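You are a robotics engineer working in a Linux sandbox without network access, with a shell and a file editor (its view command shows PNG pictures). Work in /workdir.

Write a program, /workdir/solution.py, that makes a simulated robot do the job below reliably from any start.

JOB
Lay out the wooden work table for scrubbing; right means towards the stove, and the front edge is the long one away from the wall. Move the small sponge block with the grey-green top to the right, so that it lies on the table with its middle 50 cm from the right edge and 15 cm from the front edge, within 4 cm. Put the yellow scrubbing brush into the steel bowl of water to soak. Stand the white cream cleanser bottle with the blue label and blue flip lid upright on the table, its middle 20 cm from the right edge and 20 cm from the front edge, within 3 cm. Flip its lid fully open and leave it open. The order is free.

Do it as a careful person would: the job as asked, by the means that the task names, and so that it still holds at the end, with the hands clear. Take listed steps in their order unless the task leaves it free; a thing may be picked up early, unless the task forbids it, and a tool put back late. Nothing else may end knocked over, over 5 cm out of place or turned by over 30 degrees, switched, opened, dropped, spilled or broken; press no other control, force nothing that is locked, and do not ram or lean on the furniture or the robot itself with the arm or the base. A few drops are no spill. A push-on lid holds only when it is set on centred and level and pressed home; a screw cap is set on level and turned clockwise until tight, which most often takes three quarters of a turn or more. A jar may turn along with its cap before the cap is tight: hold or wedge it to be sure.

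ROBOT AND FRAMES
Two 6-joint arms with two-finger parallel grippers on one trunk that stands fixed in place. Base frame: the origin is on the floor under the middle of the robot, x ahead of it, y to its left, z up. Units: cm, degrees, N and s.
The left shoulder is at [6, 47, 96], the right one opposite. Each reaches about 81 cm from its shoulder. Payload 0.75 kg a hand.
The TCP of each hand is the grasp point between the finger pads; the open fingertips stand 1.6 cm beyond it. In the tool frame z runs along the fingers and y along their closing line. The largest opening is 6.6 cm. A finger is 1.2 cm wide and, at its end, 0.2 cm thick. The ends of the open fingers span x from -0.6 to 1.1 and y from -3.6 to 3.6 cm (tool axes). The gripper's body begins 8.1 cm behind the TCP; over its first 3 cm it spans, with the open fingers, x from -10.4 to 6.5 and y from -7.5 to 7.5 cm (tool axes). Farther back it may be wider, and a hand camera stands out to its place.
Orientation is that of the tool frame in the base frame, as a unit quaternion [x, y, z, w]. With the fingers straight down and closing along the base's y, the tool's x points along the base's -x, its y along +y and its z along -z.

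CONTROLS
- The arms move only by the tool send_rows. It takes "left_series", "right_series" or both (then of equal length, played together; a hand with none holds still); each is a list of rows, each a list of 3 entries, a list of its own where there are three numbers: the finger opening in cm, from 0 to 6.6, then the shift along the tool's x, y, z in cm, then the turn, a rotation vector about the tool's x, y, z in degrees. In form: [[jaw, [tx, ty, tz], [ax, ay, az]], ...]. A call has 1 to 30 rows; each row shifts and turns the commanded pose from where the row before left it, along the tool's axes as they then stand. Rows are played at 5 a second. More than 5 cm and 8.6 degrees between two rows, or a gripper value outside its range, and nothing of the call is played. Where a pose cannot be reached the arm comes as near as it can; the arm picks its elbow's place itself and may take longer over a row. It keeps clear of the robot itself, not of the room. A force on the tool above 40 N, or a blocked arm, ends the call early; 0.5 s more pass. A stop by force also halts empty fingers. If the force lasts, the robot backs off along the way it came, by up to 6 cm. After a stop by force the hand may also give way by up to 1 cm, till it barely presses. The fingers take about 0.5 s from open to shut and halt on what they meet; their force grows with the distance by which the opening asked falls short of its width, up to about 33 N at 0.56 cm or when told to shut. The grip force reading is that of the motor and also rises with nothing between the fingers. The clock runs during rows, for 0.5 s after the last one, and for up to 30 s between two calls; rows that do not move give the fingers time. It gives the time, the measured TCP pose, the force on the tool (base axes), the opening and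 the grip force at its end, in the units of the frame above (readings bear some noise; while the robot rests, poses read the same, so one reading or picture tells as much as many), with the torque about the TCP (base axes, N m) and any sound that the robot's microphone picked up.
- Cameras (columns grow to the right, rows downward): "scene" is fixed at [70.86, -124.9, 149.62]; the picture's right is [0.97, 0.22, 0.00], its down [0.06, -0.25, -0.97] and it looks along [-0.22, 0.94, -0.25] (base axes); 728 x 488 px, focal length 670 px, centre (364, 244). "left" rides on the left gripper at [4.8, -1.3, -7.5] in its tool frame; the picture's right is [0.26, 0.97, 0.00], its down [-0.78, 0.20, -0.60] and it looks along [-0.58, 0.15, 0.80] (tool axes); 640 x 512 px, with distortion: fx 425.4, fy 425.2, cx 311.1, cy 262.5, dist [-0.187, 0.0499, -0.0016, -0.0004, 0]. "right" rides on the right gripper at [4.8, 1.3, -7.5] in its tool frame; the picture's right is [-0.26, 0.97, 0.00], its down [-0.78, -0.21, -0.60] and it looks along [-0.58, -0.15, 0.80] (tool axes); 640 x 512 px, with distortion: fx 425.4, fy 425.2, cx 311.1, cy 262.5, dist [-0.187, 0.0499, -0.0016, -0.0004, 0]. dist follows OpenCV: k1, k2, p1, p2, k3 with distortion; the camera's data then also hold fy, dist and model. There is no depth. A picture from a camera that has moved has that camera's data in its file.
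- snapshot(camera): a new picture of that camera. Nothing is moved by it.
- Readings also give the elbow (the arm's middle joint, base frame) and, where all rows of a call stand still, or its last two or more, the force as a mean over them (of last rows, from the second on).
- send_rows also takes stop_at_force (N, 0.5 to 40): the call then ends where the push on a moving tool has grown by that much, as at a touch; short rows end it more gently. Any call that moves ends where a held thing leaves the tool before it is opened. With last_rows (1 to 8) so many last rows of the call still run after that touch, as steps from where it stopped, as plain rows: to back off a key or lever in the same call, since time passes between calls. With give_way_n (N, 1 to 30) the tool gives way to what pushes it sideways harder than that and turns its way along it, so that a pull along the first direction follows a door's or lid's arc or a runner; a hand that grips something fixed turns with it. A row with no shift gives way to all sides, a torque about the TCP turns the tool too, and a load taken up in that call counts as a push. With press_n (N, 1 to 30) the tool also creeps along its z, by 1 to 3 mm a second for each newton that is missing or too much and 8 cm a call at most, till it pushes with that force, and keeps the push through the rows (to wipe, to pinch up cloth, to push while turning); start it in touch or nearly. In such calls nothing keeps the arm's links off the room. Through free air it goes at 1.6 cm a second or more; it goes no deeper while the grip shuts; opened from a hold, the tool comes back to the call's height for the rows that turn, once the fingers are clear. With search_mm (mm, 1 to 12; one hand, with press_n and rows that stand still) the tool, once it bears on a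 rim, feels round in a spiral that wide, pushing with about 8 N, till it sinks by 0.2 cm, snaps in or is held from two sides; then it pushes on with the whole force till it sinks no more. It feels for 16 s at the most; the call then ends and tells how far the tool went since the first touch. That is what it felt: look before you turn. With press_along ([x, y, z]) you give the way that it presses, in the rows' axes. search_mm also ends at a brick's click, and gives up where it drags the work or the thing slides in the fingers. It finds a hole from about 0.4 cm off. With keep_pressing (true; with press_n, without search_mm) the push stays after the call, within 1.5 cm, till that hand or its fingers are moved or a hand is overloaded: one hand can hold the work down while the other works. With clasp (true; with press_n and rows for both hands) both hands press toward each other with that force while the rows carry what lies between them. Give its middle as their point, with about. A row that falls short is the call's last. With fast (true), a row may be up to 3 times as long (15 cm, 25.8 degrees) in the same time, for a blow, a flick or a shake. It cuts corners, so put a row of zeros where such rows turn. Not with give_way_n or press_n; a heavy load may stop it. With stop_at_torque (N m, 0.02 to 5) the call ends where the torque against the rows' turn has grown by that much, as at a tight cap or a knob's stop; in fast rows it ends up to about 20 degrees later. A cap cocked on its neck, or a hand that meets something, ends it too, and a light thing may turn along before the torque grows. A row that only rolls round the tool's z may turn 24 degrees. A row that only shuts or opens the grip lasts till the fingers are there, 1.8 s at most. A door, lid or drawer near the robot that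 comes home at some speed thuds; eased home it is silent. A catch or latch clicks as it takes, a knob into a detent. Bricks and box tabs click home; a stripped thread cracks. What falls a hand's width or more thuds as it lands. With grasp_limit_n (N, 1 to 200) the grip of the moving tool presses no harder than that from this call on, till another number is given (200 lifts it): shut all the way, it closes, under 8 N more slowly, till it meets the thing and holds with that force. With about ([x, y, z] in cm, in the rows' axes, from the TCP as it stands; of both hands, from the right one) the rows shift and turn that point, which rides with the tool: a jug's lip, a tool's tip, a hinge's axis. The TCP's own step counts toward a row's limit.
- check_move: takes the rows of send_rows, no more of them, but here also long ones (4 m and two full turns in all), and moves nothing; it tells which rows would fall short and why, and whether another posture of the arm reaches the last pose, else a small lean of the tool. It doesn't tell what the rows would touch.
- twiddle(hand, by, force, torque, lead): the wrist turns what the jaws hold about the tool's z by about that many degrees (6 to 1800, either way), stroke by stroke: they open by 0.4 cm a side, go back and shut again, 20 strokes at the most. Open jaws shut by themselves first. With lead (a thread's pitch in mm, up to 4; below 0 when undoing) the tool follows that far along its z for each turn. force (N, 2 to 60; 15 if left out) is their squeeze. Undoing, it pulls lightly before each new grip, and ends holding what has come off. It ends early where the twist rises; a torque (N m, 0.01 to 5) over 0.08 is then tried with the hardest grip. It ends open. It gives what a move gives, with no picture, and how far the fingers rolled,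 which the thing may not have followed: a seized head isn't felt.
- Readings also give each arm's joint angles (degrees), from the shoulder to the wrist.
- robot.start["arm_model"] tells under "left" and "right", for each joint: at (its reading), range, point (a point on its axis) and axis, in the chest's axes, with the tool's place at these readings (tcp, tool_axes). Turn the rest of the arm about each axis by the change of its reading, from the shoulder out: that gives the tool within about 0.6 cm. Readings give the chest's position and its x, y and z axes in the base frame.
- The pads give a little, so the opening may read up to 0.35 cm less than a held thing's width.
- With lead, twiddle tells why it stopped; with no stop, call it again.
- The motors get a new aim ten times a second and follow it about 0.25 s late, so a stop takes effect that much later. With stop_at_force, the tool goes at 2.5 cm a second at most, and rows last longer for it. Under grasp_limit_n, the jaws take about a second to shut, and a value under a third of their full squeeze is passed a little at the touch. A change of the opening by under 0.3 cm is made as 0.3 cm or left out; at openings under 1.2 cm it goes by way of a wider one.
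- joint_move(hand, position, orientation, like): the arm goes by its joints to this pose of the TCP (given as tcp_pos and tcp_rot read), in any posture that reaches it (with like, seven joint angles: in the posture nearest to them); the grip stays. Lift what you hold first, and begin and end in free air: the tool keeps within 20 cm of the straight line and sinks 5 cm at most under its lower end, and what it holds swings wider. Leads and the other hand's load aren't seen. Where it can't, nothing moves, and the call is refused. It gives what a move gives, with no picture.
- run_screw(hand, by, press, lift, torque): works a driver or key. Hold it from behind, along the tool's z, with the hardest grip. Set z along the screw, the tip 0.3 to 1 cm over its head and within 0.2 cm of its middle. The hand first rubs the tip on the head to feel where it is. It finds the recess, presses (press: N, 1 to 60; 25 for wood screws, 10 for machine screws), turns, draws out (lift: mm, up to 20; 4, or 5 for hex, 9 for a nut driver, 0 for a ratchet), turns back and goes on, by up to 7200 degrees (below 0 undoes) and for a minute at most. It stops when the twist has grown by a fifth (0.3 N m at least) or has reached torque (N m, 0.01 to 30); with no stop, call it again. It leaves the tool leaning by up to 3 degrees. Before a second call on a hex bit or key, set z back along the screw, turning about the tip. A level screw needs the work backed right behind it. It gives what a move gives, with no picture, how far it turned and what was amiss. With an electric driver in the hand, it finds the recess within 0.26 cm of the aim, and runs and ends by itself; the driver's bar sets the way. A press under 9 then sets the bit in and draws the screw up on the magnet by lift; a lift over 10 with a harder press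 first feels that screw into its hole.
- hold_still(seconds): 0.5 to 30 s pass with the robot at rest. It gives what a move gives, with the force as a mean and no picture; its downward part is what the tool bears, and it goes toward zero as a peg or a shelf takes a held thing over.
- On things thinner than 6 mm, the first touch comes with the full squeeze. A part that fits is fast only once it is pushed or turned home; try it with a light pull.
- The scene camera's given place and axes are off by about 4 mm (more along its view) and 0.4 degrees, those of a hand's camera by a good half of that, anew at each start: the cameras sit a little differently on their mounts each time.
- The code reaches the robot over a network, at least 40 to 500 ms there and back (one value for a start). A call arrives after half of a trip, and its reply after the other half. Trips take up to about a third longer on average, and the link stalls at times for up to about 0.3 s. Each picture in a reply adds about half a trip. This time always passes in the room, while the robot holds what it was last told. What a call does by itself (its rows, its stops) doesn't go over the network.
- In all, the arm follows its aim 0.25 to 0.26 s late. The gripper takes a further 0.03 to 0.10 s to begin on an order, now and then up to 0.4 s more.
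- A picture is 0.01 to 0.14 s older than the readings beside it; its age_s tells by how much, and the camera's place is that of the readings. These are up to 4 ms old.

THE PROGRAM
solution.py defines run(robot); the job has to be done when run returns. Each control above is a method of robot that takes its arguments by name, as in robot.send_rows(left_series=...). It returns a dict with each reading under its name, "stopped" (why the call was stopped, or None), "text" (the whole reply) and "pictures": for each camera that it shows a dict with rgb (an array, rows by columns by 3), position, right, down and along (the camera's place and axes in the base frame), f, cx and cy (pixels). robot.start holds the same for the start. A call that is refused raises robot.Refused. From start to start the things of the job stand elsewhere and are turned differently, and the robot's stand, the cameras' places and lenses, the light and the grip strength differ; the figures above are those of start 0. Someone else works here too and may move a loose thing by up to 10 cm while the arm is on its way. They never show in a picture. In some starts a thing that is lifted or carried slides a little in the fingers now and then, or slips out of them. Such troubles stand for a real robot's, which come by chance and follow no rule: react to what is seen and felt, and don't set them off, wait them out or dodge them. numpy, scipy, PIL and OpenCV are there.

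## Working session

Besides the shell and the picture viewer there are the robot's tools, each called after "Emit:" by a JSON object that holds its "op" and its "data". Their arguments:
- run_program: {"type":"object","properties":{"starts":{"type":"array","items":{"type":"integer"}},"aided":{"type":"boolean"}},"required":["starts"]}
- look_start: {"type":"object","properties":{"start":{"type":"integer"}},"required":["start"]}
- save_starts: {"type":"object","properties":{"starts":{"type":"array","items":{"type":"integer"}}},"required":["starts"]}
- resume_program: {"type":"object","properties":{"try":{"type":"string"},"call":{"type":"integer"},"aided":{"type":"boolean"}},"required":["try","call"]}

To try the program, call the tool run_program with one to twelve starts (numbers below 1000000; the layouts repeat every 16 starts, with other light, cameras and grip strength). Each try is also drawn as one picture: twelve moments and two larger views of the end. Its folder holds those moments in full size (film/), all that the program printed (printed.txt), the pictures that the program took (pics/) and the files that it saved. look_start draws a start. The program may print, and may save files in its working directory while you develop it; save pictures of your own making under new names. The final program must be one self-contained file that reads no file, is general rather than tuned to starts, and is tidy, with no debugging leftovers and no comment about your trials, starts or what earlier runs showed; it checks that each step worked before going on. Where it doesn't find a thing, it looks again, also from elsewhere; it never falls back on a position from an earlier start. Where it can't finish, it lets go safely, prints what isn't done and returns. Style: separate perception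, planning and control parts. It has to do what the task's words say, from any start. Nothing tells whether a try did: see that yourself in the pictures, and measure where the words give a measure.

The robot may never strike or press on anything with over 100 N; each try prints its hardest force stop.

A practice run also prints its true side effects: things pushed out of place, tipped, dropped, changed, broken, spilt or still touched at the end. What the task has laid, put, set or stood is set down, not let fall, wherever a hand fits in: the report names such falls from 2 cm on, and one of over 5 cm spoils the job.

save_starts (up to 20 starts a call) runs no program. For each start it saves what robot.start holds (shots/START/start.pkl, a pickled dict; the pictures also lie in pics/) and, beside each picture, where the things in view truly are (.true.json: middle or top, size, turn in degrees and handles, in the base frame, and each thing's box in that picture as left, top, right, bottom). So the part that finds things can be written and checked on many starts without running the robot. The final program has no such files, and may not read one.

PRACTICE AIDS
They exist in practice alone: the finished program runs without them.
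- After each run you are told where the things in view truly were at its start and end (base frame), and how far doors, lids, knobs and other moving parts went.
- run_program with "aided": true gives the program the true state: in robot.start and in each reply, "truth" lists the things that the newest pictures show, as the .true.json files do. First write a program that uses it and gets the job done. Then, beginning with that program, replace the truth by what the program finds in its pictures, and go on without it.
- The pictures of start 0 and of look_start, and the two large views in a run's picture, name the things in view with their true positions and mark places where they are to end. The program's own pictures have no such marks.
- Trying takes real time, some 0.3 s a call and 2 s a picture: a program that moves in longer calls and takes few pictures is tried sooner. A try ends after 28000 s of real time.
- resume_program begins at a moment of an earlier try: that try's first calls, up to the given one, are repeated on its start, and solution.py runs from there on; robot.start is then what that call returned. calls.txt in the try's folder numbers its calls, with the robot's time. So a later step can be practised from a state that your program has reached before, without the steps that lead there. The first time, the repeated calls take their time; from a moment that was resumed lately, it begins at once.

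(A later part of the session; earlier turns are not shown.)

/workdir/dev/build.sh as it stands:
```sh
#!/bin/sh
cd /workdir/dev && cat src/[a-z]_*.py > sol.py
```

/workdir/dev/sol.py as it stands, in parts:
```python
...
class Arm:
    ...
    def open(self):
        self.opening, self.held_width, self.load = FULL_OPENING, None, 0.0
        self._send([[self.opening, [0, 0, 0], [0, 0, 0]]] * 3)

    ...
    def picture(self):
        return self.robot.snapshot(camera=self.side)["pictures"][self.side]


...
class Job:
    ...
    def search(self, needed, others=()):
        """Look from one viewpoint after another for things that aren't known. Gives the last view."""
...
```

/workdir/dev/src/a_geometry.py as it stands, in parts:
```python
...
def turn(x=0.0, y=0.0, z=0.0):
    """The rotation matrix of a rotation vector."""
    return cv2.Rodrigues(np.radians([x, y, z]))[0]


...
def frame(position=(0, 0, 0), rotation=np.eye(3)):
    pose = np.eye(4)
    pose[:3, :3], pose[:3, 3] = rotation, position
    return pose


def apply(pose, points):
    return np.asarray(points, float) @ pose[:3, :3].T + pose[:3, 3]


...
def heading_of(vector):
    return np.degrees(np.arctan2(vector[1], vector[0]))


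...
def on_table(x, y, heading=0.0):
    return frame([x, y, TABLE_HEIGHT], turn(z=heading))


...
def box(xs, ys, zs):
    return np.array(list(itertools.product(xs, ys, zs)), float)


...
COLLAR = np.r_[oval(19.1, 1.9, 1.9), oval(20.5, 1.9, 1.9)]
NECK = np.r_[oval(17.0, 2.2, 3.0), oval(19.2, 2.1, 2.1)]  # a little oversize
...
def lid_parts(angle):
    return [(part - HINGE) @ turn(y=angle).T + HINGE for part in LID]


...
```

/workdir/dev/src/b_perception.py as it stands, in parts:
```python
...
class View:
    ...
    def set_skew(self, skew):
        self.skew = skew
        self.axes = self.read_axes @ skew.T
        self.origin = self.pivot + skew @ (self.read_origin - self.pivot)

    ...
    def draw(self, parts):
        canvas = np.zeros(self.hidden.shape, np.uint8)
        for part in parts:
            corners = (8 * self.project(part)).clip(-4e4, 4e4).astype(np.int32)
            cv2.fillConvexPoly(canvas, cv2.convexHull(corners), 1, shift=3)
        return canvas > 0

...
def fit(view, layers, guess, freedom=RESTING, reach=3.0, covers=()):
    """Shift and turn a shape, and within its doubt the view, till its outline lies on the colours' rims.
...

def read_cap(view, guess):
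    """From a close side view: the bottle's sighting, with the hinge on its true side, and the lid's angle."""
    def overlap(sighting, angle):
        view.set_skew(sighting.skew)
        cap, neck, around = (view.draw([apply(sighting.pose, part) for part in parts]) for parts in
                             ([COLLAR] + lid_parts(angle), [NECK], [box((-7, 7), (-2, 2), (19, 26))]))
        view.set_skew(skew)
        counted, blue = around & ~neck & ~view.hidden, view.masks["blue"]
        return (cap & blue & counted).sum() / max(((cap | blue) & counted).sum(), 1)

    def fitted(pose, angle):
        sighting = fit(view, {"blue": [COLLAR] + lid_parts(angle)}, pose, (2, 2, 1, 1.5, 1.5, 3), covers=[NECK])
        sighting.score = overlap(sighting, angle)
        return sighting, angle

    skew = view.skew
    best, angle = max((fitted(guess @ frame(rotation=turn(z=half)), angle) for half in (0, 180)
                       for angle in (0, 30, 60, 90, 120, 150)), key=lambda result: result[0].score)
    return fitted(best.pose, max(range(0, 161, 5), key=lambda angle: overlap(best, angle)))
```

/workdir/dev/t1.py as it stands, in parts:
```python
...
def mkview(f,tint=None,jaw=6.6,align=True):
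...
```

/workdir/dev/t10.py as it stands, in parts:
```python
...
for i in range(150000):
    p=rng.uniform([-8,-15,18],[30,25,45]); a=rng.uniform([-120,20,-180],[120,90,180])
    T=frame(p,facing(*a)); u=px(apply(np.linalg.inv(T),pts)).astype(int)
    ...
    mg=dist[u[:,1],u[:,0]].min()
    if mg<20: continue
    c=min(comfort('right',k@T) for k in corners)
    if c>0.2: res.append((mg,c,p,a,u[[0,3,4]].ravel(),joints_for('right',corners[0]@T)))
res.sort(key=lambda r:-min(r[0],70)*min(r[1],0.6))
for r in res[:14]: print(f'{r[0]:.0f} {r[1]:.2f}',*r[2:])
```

View /workdir/pics/a.png

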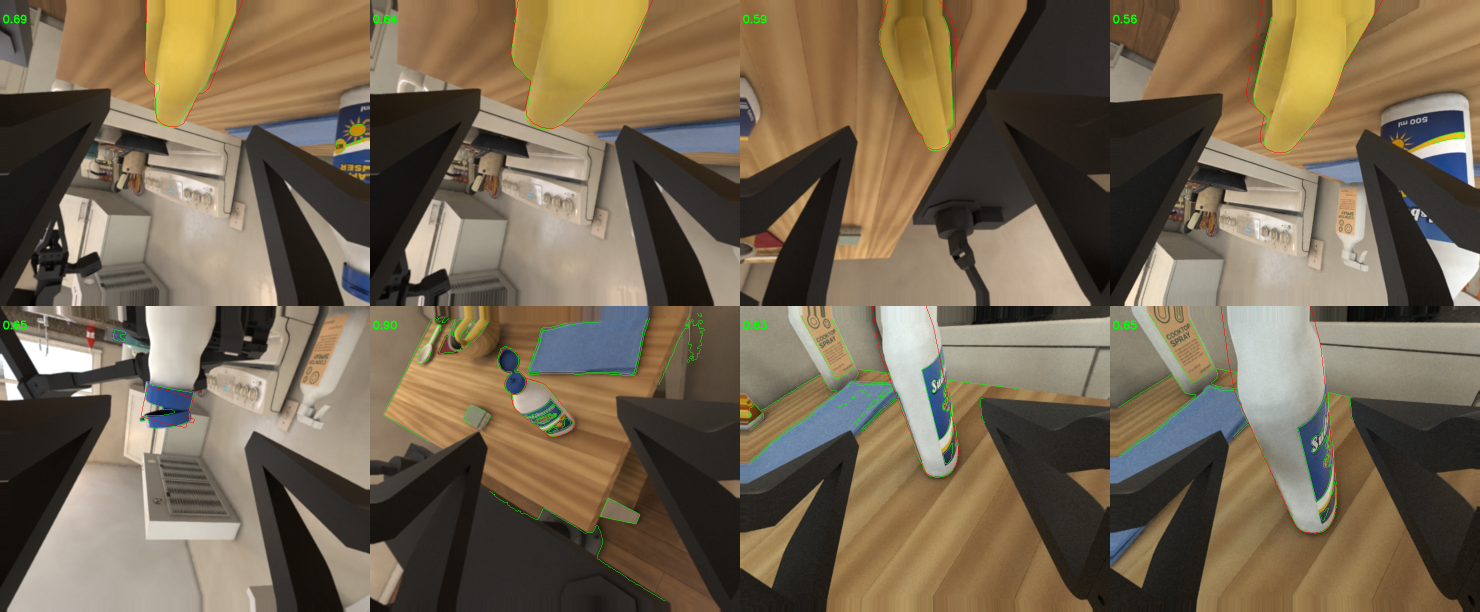

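```bash
cd /workdir/dev; python - <<'E'
s=open('src/b_perception.py').read()
a=s.index('def read_cap(')
s=s[:a]+'''def read_cap(view, guess):
    """From a close side view: the bottle's sighting, with the hinge on its true side, and the lid's angle."""
    def overlap(sighting, angle):
        view.set_skew(sighting.skew)
        cap, neck, around = (view.draw([apply(sighting.pose, part) for part in parts]) for parts in
                             ([COLLAR] + lid_parts(angle), [NECK], [box((-7, 7), (-2, 2), (19, 26))]))
        view.set_skew(skew)
        counted, blue = around & ~neck & ~view.hidden, view.masks["blue"]
        return (cap & blue & counted).sum() / max(((cap | blue) & counted).sum(), 1)

    def fitted(pose, angle, reach):
        sighting = fit(view, {"blue": [COLLAR] + lid_parts(angle)}, pose, (2, 2, 1, 1.5, 1.5, 0.5), reach, [NECK])
        sighting.score = overlap(sighting, angle)
        return sighting, angle

    def refined(sighting, _):
        return fitted(sighting.pose, max(range(0, 151, 5), key=lambda angle: overlap(sighting, angle)), 1.0)

    skew = view.skew
    tries = sorted((fitted(guess @ frame(rotation=turn(z=half)), angle, 3.0) for half in (0, 180)
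                    for angle in (0, 18, 40, 70, 110, 150)), key=lambda result: -result[0].score)
    return max((refined(*refined(*result)) for result in tries[:3]), key=lambda result: result[0].score)


'''
open('src/b_perception.py','w').write(s)
E
./build.sh; cat > rl.py <<'E'
from t1 import *
import re
def pic_of(run, call):
    snaps=[int(l.split()[0]) for l in open(f'{run}/calls.txt') if 'snapshot' in l]
    pics=[f for f in sorted(glob.glob(f'{run}/pics/*.png')) if not f.split('/')[-1].startswith('000')]
    return pics[snaps.index(call)]
def entries(run, key):
    for l in open(f'{run}/log.txt'):
        if key in l: yield int(l[1:l.index(']')]), l
E
cat > t11.py <<'E'
from rl import *
rng=np.random.default_rng(0)
for run in ('../runs/011_start0','../runs/015_start0','../runs/015_start3'):
    for call,l in list(entries(run,'read_cap')):
        m=re.search(r'true \[(.*?)\] (\S+) tilt (\S+) lid (\S+)',l); c=eval(m[1]); yaw=float(m[2])+90
        if call in (180,184,198): continue
        v=mkview(pic_of(run,call),np.array([0.26,-0.42,4.85]),align=False); v.doubt=2.5; out=''; t=time.time()
        for k in range(3):
            g=on_table(c[0]+rng.normal(-0.8,0.8),c[1]+rng.normal(0,0.8),yaw+rng.normal(0,4)+180*(k==2))
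            s,a=read_cap(v,g); out+=f'| {s.score:.2f} {a:3d} h{heading_of(s.pose[:,0]):4.0f} {apply(s.pose,[0,0,20])}'
        print(call,m[4],out,f'{(time.time()-t)/3:.1f}s')
E
python t11.py
```

```text
48 -0.0 | 0.98   0 h  32 [ 42.9  -4.1 109.6]| 0.98   0 h  30 [ 42.9  -4.  109.6]| 0.97   0 h  26 [ 42.8  -3.9 109.5] 3.3s
50 -0.0 | 0.97   0 h  29 [ 43.1  -4.  109.7]| 0.98   0 h  24 [ 43.1  -4.1 109.8]| 0.98   0 h  28 [ 43.2  -4.1 109.8] 4.2s
60 150.0 | 0.91 150 h  27 [ 44.6  -4.8 109.3]| 0.91 150 h  29 [ 44.7  -4.8 109.2]| 0.92 150 h  24 [ 44.5  -4.9 109.4] 4.0s
150 -0.0 | 0.97   0 h  31 [ 43.   -4.5 109.5]| 0.97   0 h  29 [ 42.9  -4.5 109.5]| 0.97   0 h  31 [ 43.   -4.5 109.5] 4.0s
154 -0.0 | 0.97   0 h  33 [ 43.3  -4.7 109.6]| 0.97   0 h  36 [ 43.4  -4.6 109.6]| 0.98   0 h  31 [ 43.3  -4.7 109.6] 4.1s
164 18.3 | 0.89  20 h  35 [ 44.8  -5.9 109.5]| 0.88  20 h  29 [ 44.7  -6.  109.4]| 0.88  20 h  30 [ 44.7  -6.1 109.5] 4.8s
168 18.2 | 0.86  20 h  29 [ 45.3  -6.2 109.6]| 0.86  20 h  25 [ 45.3  -6.1 109.6]| 0.87  20 h  34 [ 45.4  -6.  109.6] 5.2s
202 19.9 | 0.88  20 h  21 [ 47.8  -7.7 109.6]| 0.88  20 h  25 [ 47.9  -7.6 109.6]| 0.88  20 h  25 [ 47.9  -7.6 109.6] 4.8s
563 19.3 | 0.90  20 h  27 [ 42.7  -4.1 109.4]| 0.90  20 h  24 [ 42.6  -4.2 109.3]| 0.90  20 h  21 [ 42.5  -4.3 109.3] 3.5s
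584 19.2 | 0.88  20 h  16 [ 42.5  -4.5 109.2]| 0.90  20 h  22 [ 42.7  -4.3 109.3]| 0.89  20 h  27 [ 42.8  -4.2 109.3] 4.0s
588 19.1 | 0.87  20 h  18 [ 43.1  -4.8 109.5]| 0.88  20 h  24 [ 43.   -4.6 109.5]| 0.87  20 h  15 [ 43.1  -4.7 109.5] 4.6s
598 149.9 | 0.93 150 h  22 [ 44.5  -4.1 109.3]| 0.93 150 h  22 [ 44.5  -4.1 109.4]| 0.94 150 h  21 [ 44.4  -4.1 109.4] 4.7s
84 -0.0 | 0.97   0 h  18 [ 42.7  -4.  109.5]| 0.97   0 h  21 [ 42.7  -4.1 109.6]| 0.98   0 h  26 [ 42.8  -4.1 109.6] 3.1s
86 -0.0 | 0.97   0 h  25 [ 43.   -4.3 109.7]| 0.98   0 h  20 [ 43.   -4.3 109.8]| 0.98   0 h  17 [ 43.   -4.3 109.7] 2.4s
96 149.9 | 0.94 150 h  18 [ 44.4  -3.8 109.6]| 0.93 150 h  21 [ 44.7  -3.8 109.5]| 0.93 150 h  20 [ 44.5  -3.8 109.5] 3.6s
```

```bash
cd /workdir/dev; python - <<'E'
s=open('t10.py').read()
s=s.replace("rng.uniform([-8,-15,18],[30,25,45])","rng.uniform([-8,-2,22],[30,25,48])").replace("if mg<20: continue","cam=apply(T,C)\n    if mg<20 or cam[0]<2 or cam[1]<2: continue").replace("res.append((mg,c,p,a,","res.append((mg,c,p,a,cam,").replace("150000","400000").replace("min(r[0],70)*min(r[1],0.6))","min(r[0],45)*min(r[1],0.5)*np.linalg.norm(r[4][:2]-20))").replace("res[:14]","res[:8]")
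open('t10.py','w').write(s)
E
python t10.py
```

```text
53 0.93 [ 6.2  3.8 43.7] [ 36.3  41.4 168.7] [ 4.5  2.1 52.4] [324 392 282 176 249  55] [ 19.9 -26.8  71.3  12.3  88.1 157.2]
53 1.00 [ 3.8  8.3 44.1] [ 54.1  35.5 170.6] [ 2.3  5.4 52.4] [359 444 375 220 393 100] [ 20.7 -28.2  75.4  26.8  84.1 146.6]
39 0.97 [ 4.4  4.2 41.9] [ 60.7  41.6 156. ] [ 2.6  2.5 50.6] [246 376 333 168 387  41] [  2.4 -25.7  75.   39.9  97.8 115.4]
43 1.00 [ 4.3  7.9 37.2] [ -2.   43.5 168.4] [ 2.3  7.7 46. ] [401 351 210 189 109  60] [  66.4  -23.4   83.3  -42.8   96.5 -137.6]
53 0.77 [ 6.3  9.  45.4] [ 58.9  36.1 157.8] [ 4.2  6.7 53.8] [258 455 329 245 372 147] [ 16.4 -20.3  66.   33.1  89.2 128.8]
51 0.99 [ 8.3  6.9 43.8] [ 37.9  35.7 156.4] [ 5.3  5.5 52.2] [258 458 257 230 259 115] [ 25.6 -25.5  74.1  10.2  78.  147. ]
46 1.00 [ 9.2  5.8 39.3] [ 64.4  39.4 176.6] [ 8.9  2.9 47.9] [324 429 372 189 364  48] [  3.8 -20.6  78.7  42.3  90.7 128.9]
39 1.00 [ 8.   4.3 31.9] [ 74.3  60.9 105.4] [ 3.4  4.1 39.6] [ 50 125 351  91 569  91] [ 10.8 -17.5  82.   26.3 100.4  50.1]
```

```bash
cd /workdir/dev; wc -l src/*; cat src/a_geometry.py; cat src/b_perception.py
```

```text
  187 src/a_geometry.py
  336 src/b_perception.py
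  186 src/c_planning.py
  136 src/d_control.py
  366 src/e_job.py
 1211 total
"""Lay out the work table for scrubbing: brush into the bowl, cleanser stood open, sponge moved.

The parts, in order: geometry and shapes, perception, planning, control, and the job itself.
Lengths are in cm and angles in degrees; a pose is a 4 x 4 matrix in the robot's base frame.
"""
import itertools
from contextlib import suppress
from dataclasses import dataclass

import cv2
import numpy as np
from scipy.optimize import least_squares
from scipy.spatial import ConvexHull, cKDTree
from scipy.spatial.transform import Rotation

# ======================================================================================
# Geometry and shapes
# ======================================================================================

TABLE_HEIGHT = 90.0
FULL_OPENING = 6.6
UP = np.array([0.0, 0.0, 1.0])


def turn(x=0.0, y=0.0, z=0.0):
    """The rotation matrix of a rotation vector."""
    return cv2.Rodrigues(np.radians([x, y, z]))[0]


def rotation_vector(rotation):
    return Rotation.from_matrix(rotation).as_rotvec(degrees=True)


def frame(position=(0, 0, 0), rotation=np.eye(3)):
    pose = np.eye(4)
    pose[:3, :3], pose[:3, 3] = rotation, position
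    return pose


def apply(pose, points):
    return np.asarray(points, float) @ pose[:3, :3].T + pose[:3, 3]


def shifted(pose, shift):
    return frame(pose[:3, 3] + shift, pose[:3, :3])


def swivel(centre, angle):
    """A turn about the upright through a point."""
    return frame(centre, turn(z=angle)) @ frame(-np.asarray(centre))


def facing(heading, pitch, roll=0.0):
    """Tool axes for fingers that point along a heading, pitched down from level and rolled."""
    return turn(z=heading) @ turn(y=90 + pitch) @ turn(z=roll)


def heading_of(vector):
    return np.degrees(np.arctan2(vector[1], vector[0]))


def tilt_of(pose):
    return np.degrees(np.arccos(np.clip(pose[2, 2], -1, 1)))


def apart(pose, other):
    """The level distance between two poses."""
    return np.linalg.norm((pose - other)[:2, 3])


def on_table(x, y, heading=0.0):
    return frame([x, y, TABLE_HEIGHT], turn(z=heading))


def between(start, end, share):
    twist = rotation_vector(end[:3, :3] @ start[:3, :3].T)
    return frame(start[:3, 3] + share * (end - start)[:3, 3], turn(*(share * twist)) @ start[:3, :3])


def separation(start, end):
    """The distance and the angle between two poses."""
    return np.linalg.norm((end - start)[:3, 3]), np.linalg.norm(rotation_vector(end[:3, :3] @ start[:3, :3].T))


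def line(start, end):
    """Poses along a straight line, about 1 cm apart, both ends included."""
    distance, angle = separation(start, end)
    return [between(start, end, share) for share in np.linspace(0, 1, int(max(distance, angle / 3)) + 2)]


def box(xs, ys, zs):
    return np.array(list(itertools.product(xs, ys, zs)), float)


def oval(z, rx, ry, power=2.0, count=32):
    """Points round a level superellipse."""
    angles = np.arange(count) * 2 * np.pi / count
    unit = np.c_[np.cos(angles), np.sin(angles)]
    return np.c_[np.sign(unit) * np.abs(unit) ** (2 / power) * [rx, ry], np.full(count, z)]


def loft(sections):
    """The convex parts between neighbouring cross-sections."""
    return [np.r_[a, b] for a, b in zip(sections, sections[1:])]


def skin(parts, spacing=1.0):
    """Points spread over the surfaces of convex parts."""
    points = []
    for part in parts:
        for corners in part[ConvexHull(part).simplices]:
            count = int(np.ptp(corners, axis=0).max() / spacing * 1.5) + 1
            weights = [(i, j, count - i - j) for i in range(count + 1) for j in range(count + 1 - i)]
            points.append(np.array(weights) @ corners / count)
    points = np.concatenate(points)
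    return points[np.unique(np.round(points / spacing), axis=0, return_index=True)[1]]


def finger_parts(opening):
    finger = np.r_[box((-0.5, 0.9), (0, 0.25), [1.6]), box((-0.9, 2.2), (0, 3.8), [-4.0, -6.5])]
    return [(finger + [0, opening / 2, 0]) * [1, sign, 1] for sign in (1, -1)]


GRIPPER_PARTS = [box((-3, 3.5), (-7.5, 7.5), (-11.1, -7.5)),  # the rail of the fingers
                 box((3, 6.5), (-3, 3), (-11, -7)),  # the hand camera
                 box((-12, -3), (-2.8, 2.8), (-15, -9)),  # the bracket opposite
                 box((-3, 3), (-3, 3), (-22, -11))]  # the wrist


@dataclass(eq=False)
class Kind:
    """What a thing looks like, in a frame of its own that sits under its middle."""
    name: str
    layers: dict  # colour -> the convex parts that show it; the first colour is searched for
    spot: tuple  # height and radius of the patch of that first colour
    solid: np.ndarray  # surface points, to keep clear of
    headings: tuple  # headings to begin a fit from


def _brush():
    outline = [(-8.15, 1.5), (-7.4, 2.3), (3.5, 3.15), (5.0, 2.9), (7.7, 0.9), (8.15, 0.2)]

    def slab(heights):
        return np.concatenate([box([x], (-y, y), heights) for x, y in outline])

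    arch = [(-6.4, 3.6, -90, 0.9, 1.2), (-6.2, 6.2, -70, 0.95, 1.3), (-4.6, 7.3, -10, 1.05, 1.4),
            (2.6, 7.3, 10, 1.05, 1.4), (4.3, 6.2, 60, 0.95, 1.3), (5.3, 3.6, 90, 0.9, 1.2)]
    handle = loft([apply(frame([x, 0, z], turn(y=lean + 90)), oval(0, thick, wide, count=12))
                   for x, z, lean, thick, wide in arch])
    return Kind("brush", {"yellow": [slab((2.4, 3.6))] + handle}, (4.5, 4.5),
                skin([slab((0, 3.6))] + handle), tuple(range(0, 360, 20)))


def _sponge():
    return Kind("sponge", {"green": [box((-4.55, 4.55), (-2.9, 2.9), (2.25, 2.7))]}, (2.6, 3.2),
                skin([box((-4.55, 4.55), (-2.9, 2.9), (0, 2.7))]), tuple(range(0, 180, 15)))


def _bowl():
    heights = np.linspace(0, 10, 14)
    radii = np.interp(heights, [0, 1.5, 4, 8, 9.6, 10], [4.7, 6.5, 8.4, 10, 10.3, 11])
    shell = np.concatenate([oval(z, r, r, count=64) for z, r in zip(heights, radii)])
    return Kind("bowl", {"grey or yellow": [oval(10, 10.9, 10.9, count=48)]}, (10, 10), shell, (0,))


# The bottle's x runs from the lid's thumb tab to its hinge.
HINGE = np.array([2.0, 0.0, 20.7])
COLLAR = np.r_[oval(19.1, 1.9, 1.9), oval(20.5, 1.9, 1.9)]
NECK = np.r_[oval(17.0, 2.2, 3.0), oval(19.2, 2.1, 2.1)]  # a little oversize
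LID = [np.r_[oval(20.5, 1.9, 1.9), oval(21.4, 1.9, 1.9)], box((-2.35, -1.5), (-0.6, 0.6), (20.6, 20.9))]


def lid_parts(angle):
    return [(part - HINGE) @ turn(y=angle).T + HINGE for part in LID]


def bottle_kind(lid_angle):
    body = [np.r_[oval(0.1, 2.0, 3.7, 2.5), oval(0.7, 2.3, 4.0, 2.5), oval(14.8, 2.3, 4.0, 2.5),
                  oval(16.0, 2.15, 3.6, 2.4), oval(19.0, 1.7, 1.7)]]
    cap = [COLLAR] + lid_parts(lid_angle)
    return Kind("bottle", {"blue": cap, "not wood": body + cap}, (20.5, 2.2), skin(body + cap),
                tuple(range(0, 360, 30)))


BRUSH, SPONGE, BOWL, BOTTLE = _brush(), _sponge(), _bowl(), bottle_kind(0)


# ======================================================================================
# Perception
# ======================================================================================

SEARCH_AREA = ((15.0, 90.0), (-55.0, 75.0))  # the x and y that the hands can work in
MAP_STEP = 0.4


def grown(mask, pixels):
    return cv2.dilate(mask.astype(np.uint8), np.ones((2 * pixels + 1,) * 2, np.uint8)) > 0


def shrunk(mask, pixels):
    return ~grown(~mask, pixels)


def border(mask):
    """The columns and rows of a mask's rim."""
    inner = cv2.erode(mask.astype(np.uint8), cv2.getStructuringElement(cv2.MORPH_CROSS, (3, 3))) > 0
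    return np.argwhere(mask & ~inner)[:, ::-1]


class View:
    """One picture, straightened to a pinhole camera and sorted into colours.

    A hand's camera is turned by some degrees from where it is read, about the TCP. `skew` holds
    the part of that turn that has been measured, and `doubt` the size of what is left of it.
    """

    def __init__(self, picture, tint=None, tool=None, opening=FULL_OPENING):
        self.read_origin = np.array(picture["position"], float)
        self.read_axes = np.array([picture["right"], picture["down"], picture["along"]], float)
        self.pivot = self.read_origin if tool is None else tool[:3, 3]
        self.doubt = 0.4 if tool is None else 3.5
        self.set_skew(np.eye(3))
        self._straighten(picture)
        self.masks = {}
        if tool is not None:
            self.hide([apply(tool, part) for part in finger_parts(opening)])
        self._sort_colours(tint)

    def _straighten(self, picture):
        rgb = np.asarray(picture["rgb"])
        height, width = rgb.shape[:2]
        pad = 50 if "dist" in picture else 0
        self.focal, self.centre = picture["f"], np.array([picture["cx"], picture["cy"]]) + pad
        lens = np.array([[self.focal, 0, picture["cx"]], [0, picture.get("fy", self.focal), picture["cy"]], [0, 0, 1]])
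        pinhole = np.array([[self.focal, 0, self.centre[0]], [0, self.focal, self.centre[1]], [0, 0, 1]])
        cols, rows = cv2.initUndistortRectifyMap(lens, np.array(picture.get("dist", np.zeros(5)), float), None,
                                                 pinhole, (width + 2 * pad, height + 2 * pad), cv2.CV_32FC1)
        self.rgb = cv2.remap(rgb, cols, rows, cv2.INTER_LINEAR, borderMode=cv2.BORDER_REPLICATE)
        self.hidden = (cols < 1) | (rows < 1) | (cols > width - 2) | (rows > height - 2)

    def _sort_colours(self, tint):
        """Colours are judged against the table's own tint, which takes out the cast of light and camera."""
        logs = np.log(cv2.GaussianBlur(self.rgb.astype(np.float32), (0, 0), 0.9) + 3)
        red, blue, light = logs[..., 0] - logs[..., 1], logs[..., 2] - logs[..., 1], logs[..., 1]
        self.levels = self.on_level(np.dstack(np.meshgrid(*map(np.arange, red.shape[::-1]))), TABLE_HEIGHT)
        woody = (self.rgb.max(2) > 80) & (np.abs(red - 0.27) < 0.19) & (np.abs(blue + 0.45) < 0.2)
        woody &= in_search_area(self.levels) & ~self.hidden
        self.tint = np.array([0.26, -0.42, 4.85]) if tint is None else tint
        if woody.sum() > 20000:
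            self.tint = np.median(np.c_[red[woody], blue[woody], light[woody]], axis=0)
        red, cool, light = red - self.tint[0], blue - self.tint[1], light - self.tint[2]
        green, lit = -(red + 0.72 * cool), logs.max(2) > np.log(45)
        warmth = np.exp(red + light) - 0.5 * np.exp(cool + light)  # the floor is wood too, but duller
        table = warmth > 0.76 * (np.percentile(warmth[woody], 80) if woody.any() else 0.5)
        yellow = (green > 0.17) & (cool < -0.08) & lit
        colours = {"yellow": yellow,
                   "green": (green > 0.05) & (cool > 0.15) & (cool < 0.45) & lit,
                   "blue": (cool > 0.62) & lit,
                   "grey or yellow": (cool > 0.17) & (cool < 0.55) | (green > 0.17),
                   "not wood": (cool > 0.18) | (green > 0.17),
                   "table": table & (np.abs(cool) < 0.2) & (np.abs(green) < 0.12)}
        self.masks = {name: grown(shrunk(grown(mask, 1), 2), 1) & ~self.hidden for name, mask in colours.items()}

    def hide(self, parts):
        """Leave out what lies behind these parts."""
        self.hidden = self.hidden | grown(self.draw(parts), 11)
        self.masks = {name: mask & ~self.hidden for name, mask in self.masks.items()}

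    def set_skew(self, skew):
        self.skew = skew
        self.axes = self.read_axes @ skew.T
        self.origin = self.pivot + skew @ (self.read_origin - self.pivot)

    def project(self, points):
        local = (points - self.origin) @ self.axes.T
        return self.centre + self.focal * local[..., :2] / np.maximum(local[..., 2:], 0.5)

    def rays(self, pixels):
        slopes = (np.asarray(pixels, float) - self.centre) / self.focal
        return np.concatenate([slopes, np.ones_like(slopes[..., :1])], axis=-1) @ self.axes

    def on_level(self, pixels, height):
        rays = self.rays(pixels)
        return self.origin + rays * ((height - self.origin[2]) / np.minimum(rays[..., 2:], -1e-3))

    def pixels_per_cm(self, point):
        return self.focal / max((point - self.origin) @ self.axes[2], 4.0)

    def draw(self, parts):
        canvas = np.zeros(self.hidden.shape, np.uint8)
        for part in parts:
            corners = (8 * self.project(part)).clip(-4e4, 4e4).astype(np.int32)
            cv2.fillConvexPoly(canvas, cv2.convexHull(corners), 1, shift=3)
        return canvas > 0

    def edges(self, colour):
        """The rim of a colour, but for where it only runs into something that hides it."""
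        points = border(self.masks[colour])
        return points[~grown(self.hidden, 2)[points[:, 1], points[:, 0]]].astype(float)

    def sample(self, colour, points):
        """At each point in space: 1 where the colour shows, 0 where it doesn't, and whether it is in sight."""
        cols, rows = np.moveaxis(self.project(points).astype(np.float32), -1, 0)
        shows, sight = (cv2.remap(mask.astype(np.float32), cols, rows, cv2.INTER_LINEAR)
                        for mask in (self.masks[colour], ~self.hidden))
        ahead = (points - self.origin) @ self.axes[2] > 1
        return shows * ahead, sight * ahead

    def _streaks(self):
        """For each streak of the table's grain, the normal of the plane through it and the camera."""
        wood = shrunk(self.masks["table"], 7) & in_search_area(self.levels)
        shade = cv2.GaussianBlur(self.rgb[..., 1].astype(np.float32), (0, 0), 1.2)
        across, down = cv2.Sobel(shade, -1, 1, 0), cv2.Sobel(shade, -1, 0, 1)
        rows, cols = 6 * np.argwhere(wood[::6, ::6]).T
        a, b, c = (cv2.GaussianBlur(product * wood, (0, 0), 5)[rows, cols]
                   for product in (across * across, across * down, down * down))
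        clear = np.hypot(2 * b, a - c) > 0.8 * (a + c) + 1e-6
        pixels, angles = np.c_[cols, rows][clear], 0.5 * np.arctan2(2 * b, a - c)[clear]
        normals = np.cross(self.rays(pixels), self.rays(pixels + np.c_[-np.sin(angles), np.cos(angles)]))
        return normals / np.linalg.norm(normals, axis=1, keepdims=True)

    def grain(self):
        """The level direction that the table's grain runs in."""
        normals = self._streaks()
        directions = np.array([turn(z=heading)[:, 0] for heading in np.arange(45, 135, 0.1)])
        return directions[(softened(np.degrees(normals @ directions.T) / 1.5) ** 2).sum(0).argmin()]

    def align_with_grain(self, grain, stiff_axis):
        """Measure the skew from the table's grain, whose true direction is known.

        The grain says nothing of turns about itself; there it helps that the arm errs little about
        the axis of its shoulder and elbow.
        """
        normals = self._streaks()
        if len(normals) < 500:
            return

        def misfit(skew):
            slant = np.degrees(normals @ turn(*skew).T @ grain)
            return np.r_[softened(slant / 1.5) * np.sqrt(60 / len(slant)), skew / 3.5, skew @ stiff_axis / 0.8]

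        self.set_skew(turn(*least_squares(misfit, np.zeros(3)).x))
        self.doubt = 1.2


def in_search_area(points):
    (x0, x1), (y0, y1) = SEARCH_AREA
    return (points[..., 0] > x0) & (points[..., 0] < x1) & (points[..., 1] > y0) & (points[..., 1] < y1)


def softened(errors):
    """Residuals whose squares sum to a Cauchy loss, so that outliers count for little."""
    return np.sign(errors) * np.sqrt(np.log1p(errors ** 2))


def beyond_outline(view, parts, pixels):
    """How far each pixel lies outside the outline that convex parts have together (inside: below 0)."""
    distances = []
    for part in parts:
        corners = view.project(part)
        corners = corners[cv2.convexHull(corners.astype(np.float32), returnPoints=False)[:, 0]]
        sides = np.roll(corners, -1, axis=0) - corners
        normals = sides[:, ::-1] * [1, -1] / (np.linalg.norm(sides, axis=1, keepdims=True) + 1e-9)
        distances.append((pixels @ normals.T - (corners * normals).sum(1)).max(1))
    return np.min(distances, axis=0) + 0.5


@dataclass
class Sighting:
    pose: np.ndarray
    score: float  # 0 to 1: how well the shape, at this pose, explains the picture
    skew: np.ndarray  # the view's skew, as refined by the fit


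RESTING = (8.0, 8.0, 0.5, 0.3, 0.3, 60.0)  # how far a thing may be from a guess: x, y, z, and turns about them
NEAR = (1.5, 1.5, 0.5, 0.3, 0.3, 4.0)
LOOSE = (2.0, 2.0, 2.0, 12.0, 12.0, 12.0)


def match(view, layers, pose, covers=()):
    """How well coloured parts at a pose fill their colours and meet those colours' rims."""
    scores = []
    hidden = view.hidden | view.draw([apply(pose, part) for part in covers])
    for colour, parts in layers.items():
        parts = [apply(pose, part) for part in parts]
        whole = view.draw(parts)
        visible, rim, edges = whole & ~hidden, border(whole), view.edges(colour)
        rim = rim[~grown(hidden, 2)[rim[:, 1], rim[:, 0]]]
        if len(rim) < 25 or len(edges) == 0:
            continue
        scale = view.pixels_per_cm(parts[0].mean(0))
        met = cKDTree(edges).query(rim)[0] < 1.5 + 0.2 * scale
        in_sight = min(1.0, 3 * len(rim) / cv2.arcLength(cv2.convexHull(
            view.project(np.concatenate(parts)).astype(np.float32)), True))
        scores.append(view.masks[colour][visible].mean() * met.mean() * in_sight)
    return float(np.mean(scores)) if scores else 0.0


def fit(view, layers, guess, freedom=RESTING, reach=3.0, covers=()):
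    """Shift and turn a shape, and within its doubt the view, till its outline lies on the colours' rims.

    `covers` are parts of the same thing that stand in front of the coloured ones.
    """
    skew = view.skew
    middle = np.concatenate([part for parts in layers.values() for part in parts]).mean(0)
    anchor = apply(guess, middle)
    scale = view.pixels_per_cm(anchor)
    spreads = np.r_[freedom, [view.doubt] * 3]
    edges = {colour: view.edges(colour) for colour in layers}

    def pose_at(state):
        view.set_skew(turn(*state[6:]) @ skew)
        return frame(anchor + state[:3], turn(*state[3:6]) @ guess[:3, :3]) @ frame(-middle)

    def distances(state, parts, pixels):
        pose = pose_at(state)
        return beyond_outline(view, [apply(pose, part) for part in parts], pixels)

    state = np.zeros(9)
    for gate in (reach, reach / 2, 0.8, 0.45):
        near = {colour: pixels[np.abs(distances(state, layers[colour], pixels)) < gate * scale + 2]
                for colour, pixels in edges.items() if len(pixels)}
        if covers:
            near = {colour: pixels[distances(state, covers, pixels) > 0] for colour, pixels in near.items()}
        near = {colour: pixels[::len(pixels) // 150 + 1] for colour, pixels in near.items() if len(pixels) > 15}
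        if not near:
            break

        def misfit(state):
            errors = [distances(state, layers[colour], pixels) / (gate * scale / 5 + 0.5) for colour, pixels in near.items()]
            return np.concatenate([softened(error) * np.sqrt(60 / len(error)) for error in errors] + [state / spreads])

        state = least_squares(misfit, state, x_scale=np.minimum(spreads, [1] * 3 + [5] * 6), max_nfev=15).x
    pose = pose_at(state)
    sighting = Sighting(pose, match(view, layers, pose, covers), view.skew)
    view.set_skew(skew)
    return sighting


def map_grid(xs, ys, height):
    return np.dstack(np.meshgrid(np.arange(*xs, MAP_STEP), np.arange(*ys, MAP_STEP), height, indexing="ij"))


def patches(view, colour, height, radius, count=4):
    """The places, at a height over the table, where a round patch of a colour stands out most."""
    grid = map_grid(*SEARCH_AREA, TABLE_HEIGHT + height)
    shows, sight = view.sample(colour, grid)

    def share(size):
        disc = cv2.getStructuringElement(cv2.MORPH_ELLIPSE, (2 * int(size / MAP_STEP) + 1,) * 2).astype(np.float32)
        return cv2.filter2D(shows, -1, disc) / np.maximum(cv2.filter2D(sight, -1, disc), 0.5 * disc.sum())

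    strength = cv2.GaussianBlur(share(radius) - 0.8 * share(1.6 * radius), (0, 0), 2)
    found = []
    while len(found) < count and strength.max() > 0.08:
        found.append(grid[np.unravel_index(strength.argmax(), strength.shape)])
        strength[np.linalg.norm(grid - found[-1], axis=2) < 1.5 * radius + 2] = 0
    return found


def detect(view, kind, rest=np.eye(4)):
    """The best sighting of a thing anywhere in a view, lying on the table in a given way; or None."""
    colour, parts = next(iter(kind.layers.items()))
    guesses = []
    for spot in patches(view, colour, *kind.spot):
        poses = [on_table(*spot[:2], heading) @ rest for heading in kind.headings]
        filled = [view.masks[colour][view.draw([apply(pose, part) for part in parts])].sum() for pose in poses]
        guesses += [poses[i] for i in np.argsort(filled)[::-1][:2]]
    best = max((fit(view, kind.layers, guess) for guess in guesses), key=lambda s: s.score, default=None)
    if best is None:
        return None
    if len(kind.headings) > 1:
        turned = [frame(best.pose[:3, 3], turn(z=angle) @ best.pose[:3, :3]) for angle in (60, 120, 180)]
        best = max([best] + [fit(view, kind.layers, guess) for guess in turned], key=lambda s: s.score)
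    return best if in_search_area(best.pose[:3, 3]) else None


def find_corner(view, heading):
    """The table's front right corner, with x towards the wall and y along the front edge; or None."""
    level = on_table(0, 0, heading)
    grid = apply(level, map_grid((5, 60), (-75, 0), 0.0))
    shows, sight = view.sample("table", grid)
    lengths = []
    for axis in (0, 1):
        inside, outside = ([np.roll(layer, steps, axis) for layer in (shows, sight)] for steps in (-2, 2))
        step = (inside[0] - outside[0]) * (inside[1] * outside[1] > 0.99)
        step = cv2.GaussianBlur(step, (0, 0), 1.2)
        lengths.append(MAP_STEP * np.flip(np.cumsum(np.flip(step, 1 - axis), 1 - axis), 1 - axis))
    best = np.unravel_index((lengths[0] + lengths[1]).argmax(), shows.shape)
    return on_table(*grid[best][:2], heading) if min(lengths[0][best], lengths[1][best]) > 3 else None


def brush_in(view, bowl):
    """Whether the brush shows inside the bowl's rim, and nowhere just outside of it."""
    inside, around = (view.draw([apply(bowl, oval(10, radius, radius))]) for radius in (11.5, 16))
    within, beyond = ((view.masks["yellow"] & area).sum() / inside.sum() for area in (inside, around & ~inside))
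    return within > 0.05 and beyond < 0.3 * within


def read_cap(view, guess):
    """From a close side view: the bottle's sighting, with the hinge on its true side, and the lid's angle."""
    def overlap(sighting, angle):
        view.set_skew(sighting.skew)
        cap, neck, around = (view.draw([apply(sighting.pose, part) for part in parts]) for parts in
                             ([COLLAR] + lid_parts(angle), [NECK], [box((-7, 7), (-2, 2), (19, 26))]))
        view.set_skew(skew)
        counted, blue = around & ~neck & ~view.hidden, view.masks["blue"]
        return (cap & blue & counted).sum() / max(((cap | blue) & counted).sum(), 1)

    def fitted(pose, angle, reach):
        sighting = fit(view, {"blue": [COLLAR] + lid_parts(angle)}, pose, (2, 2, 1, 1.5, 1.5, 0.5), reach, [NECK])
        sighting.score = overlap(sighting, angle)
        return sighting, angle

    def refined(sighting, _):
        return fitted(sighting.pose, max(range(0, 151, 5), key=lambda angle: overlap(sighting, angle)), 1.0)

    skew = view.skew
    tries = sorted((fitted(guess @ frame(rotation=turn(z=half)), angle, 3.0) for half in (0, 180)
                    for angle in (0, 18, 40, 70, 110, 150)), key=lambda result: -result[0].score)
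    return max((refined(*refined(*result)) for result in tries[:3]), key=lambda result: result[0].score)
```

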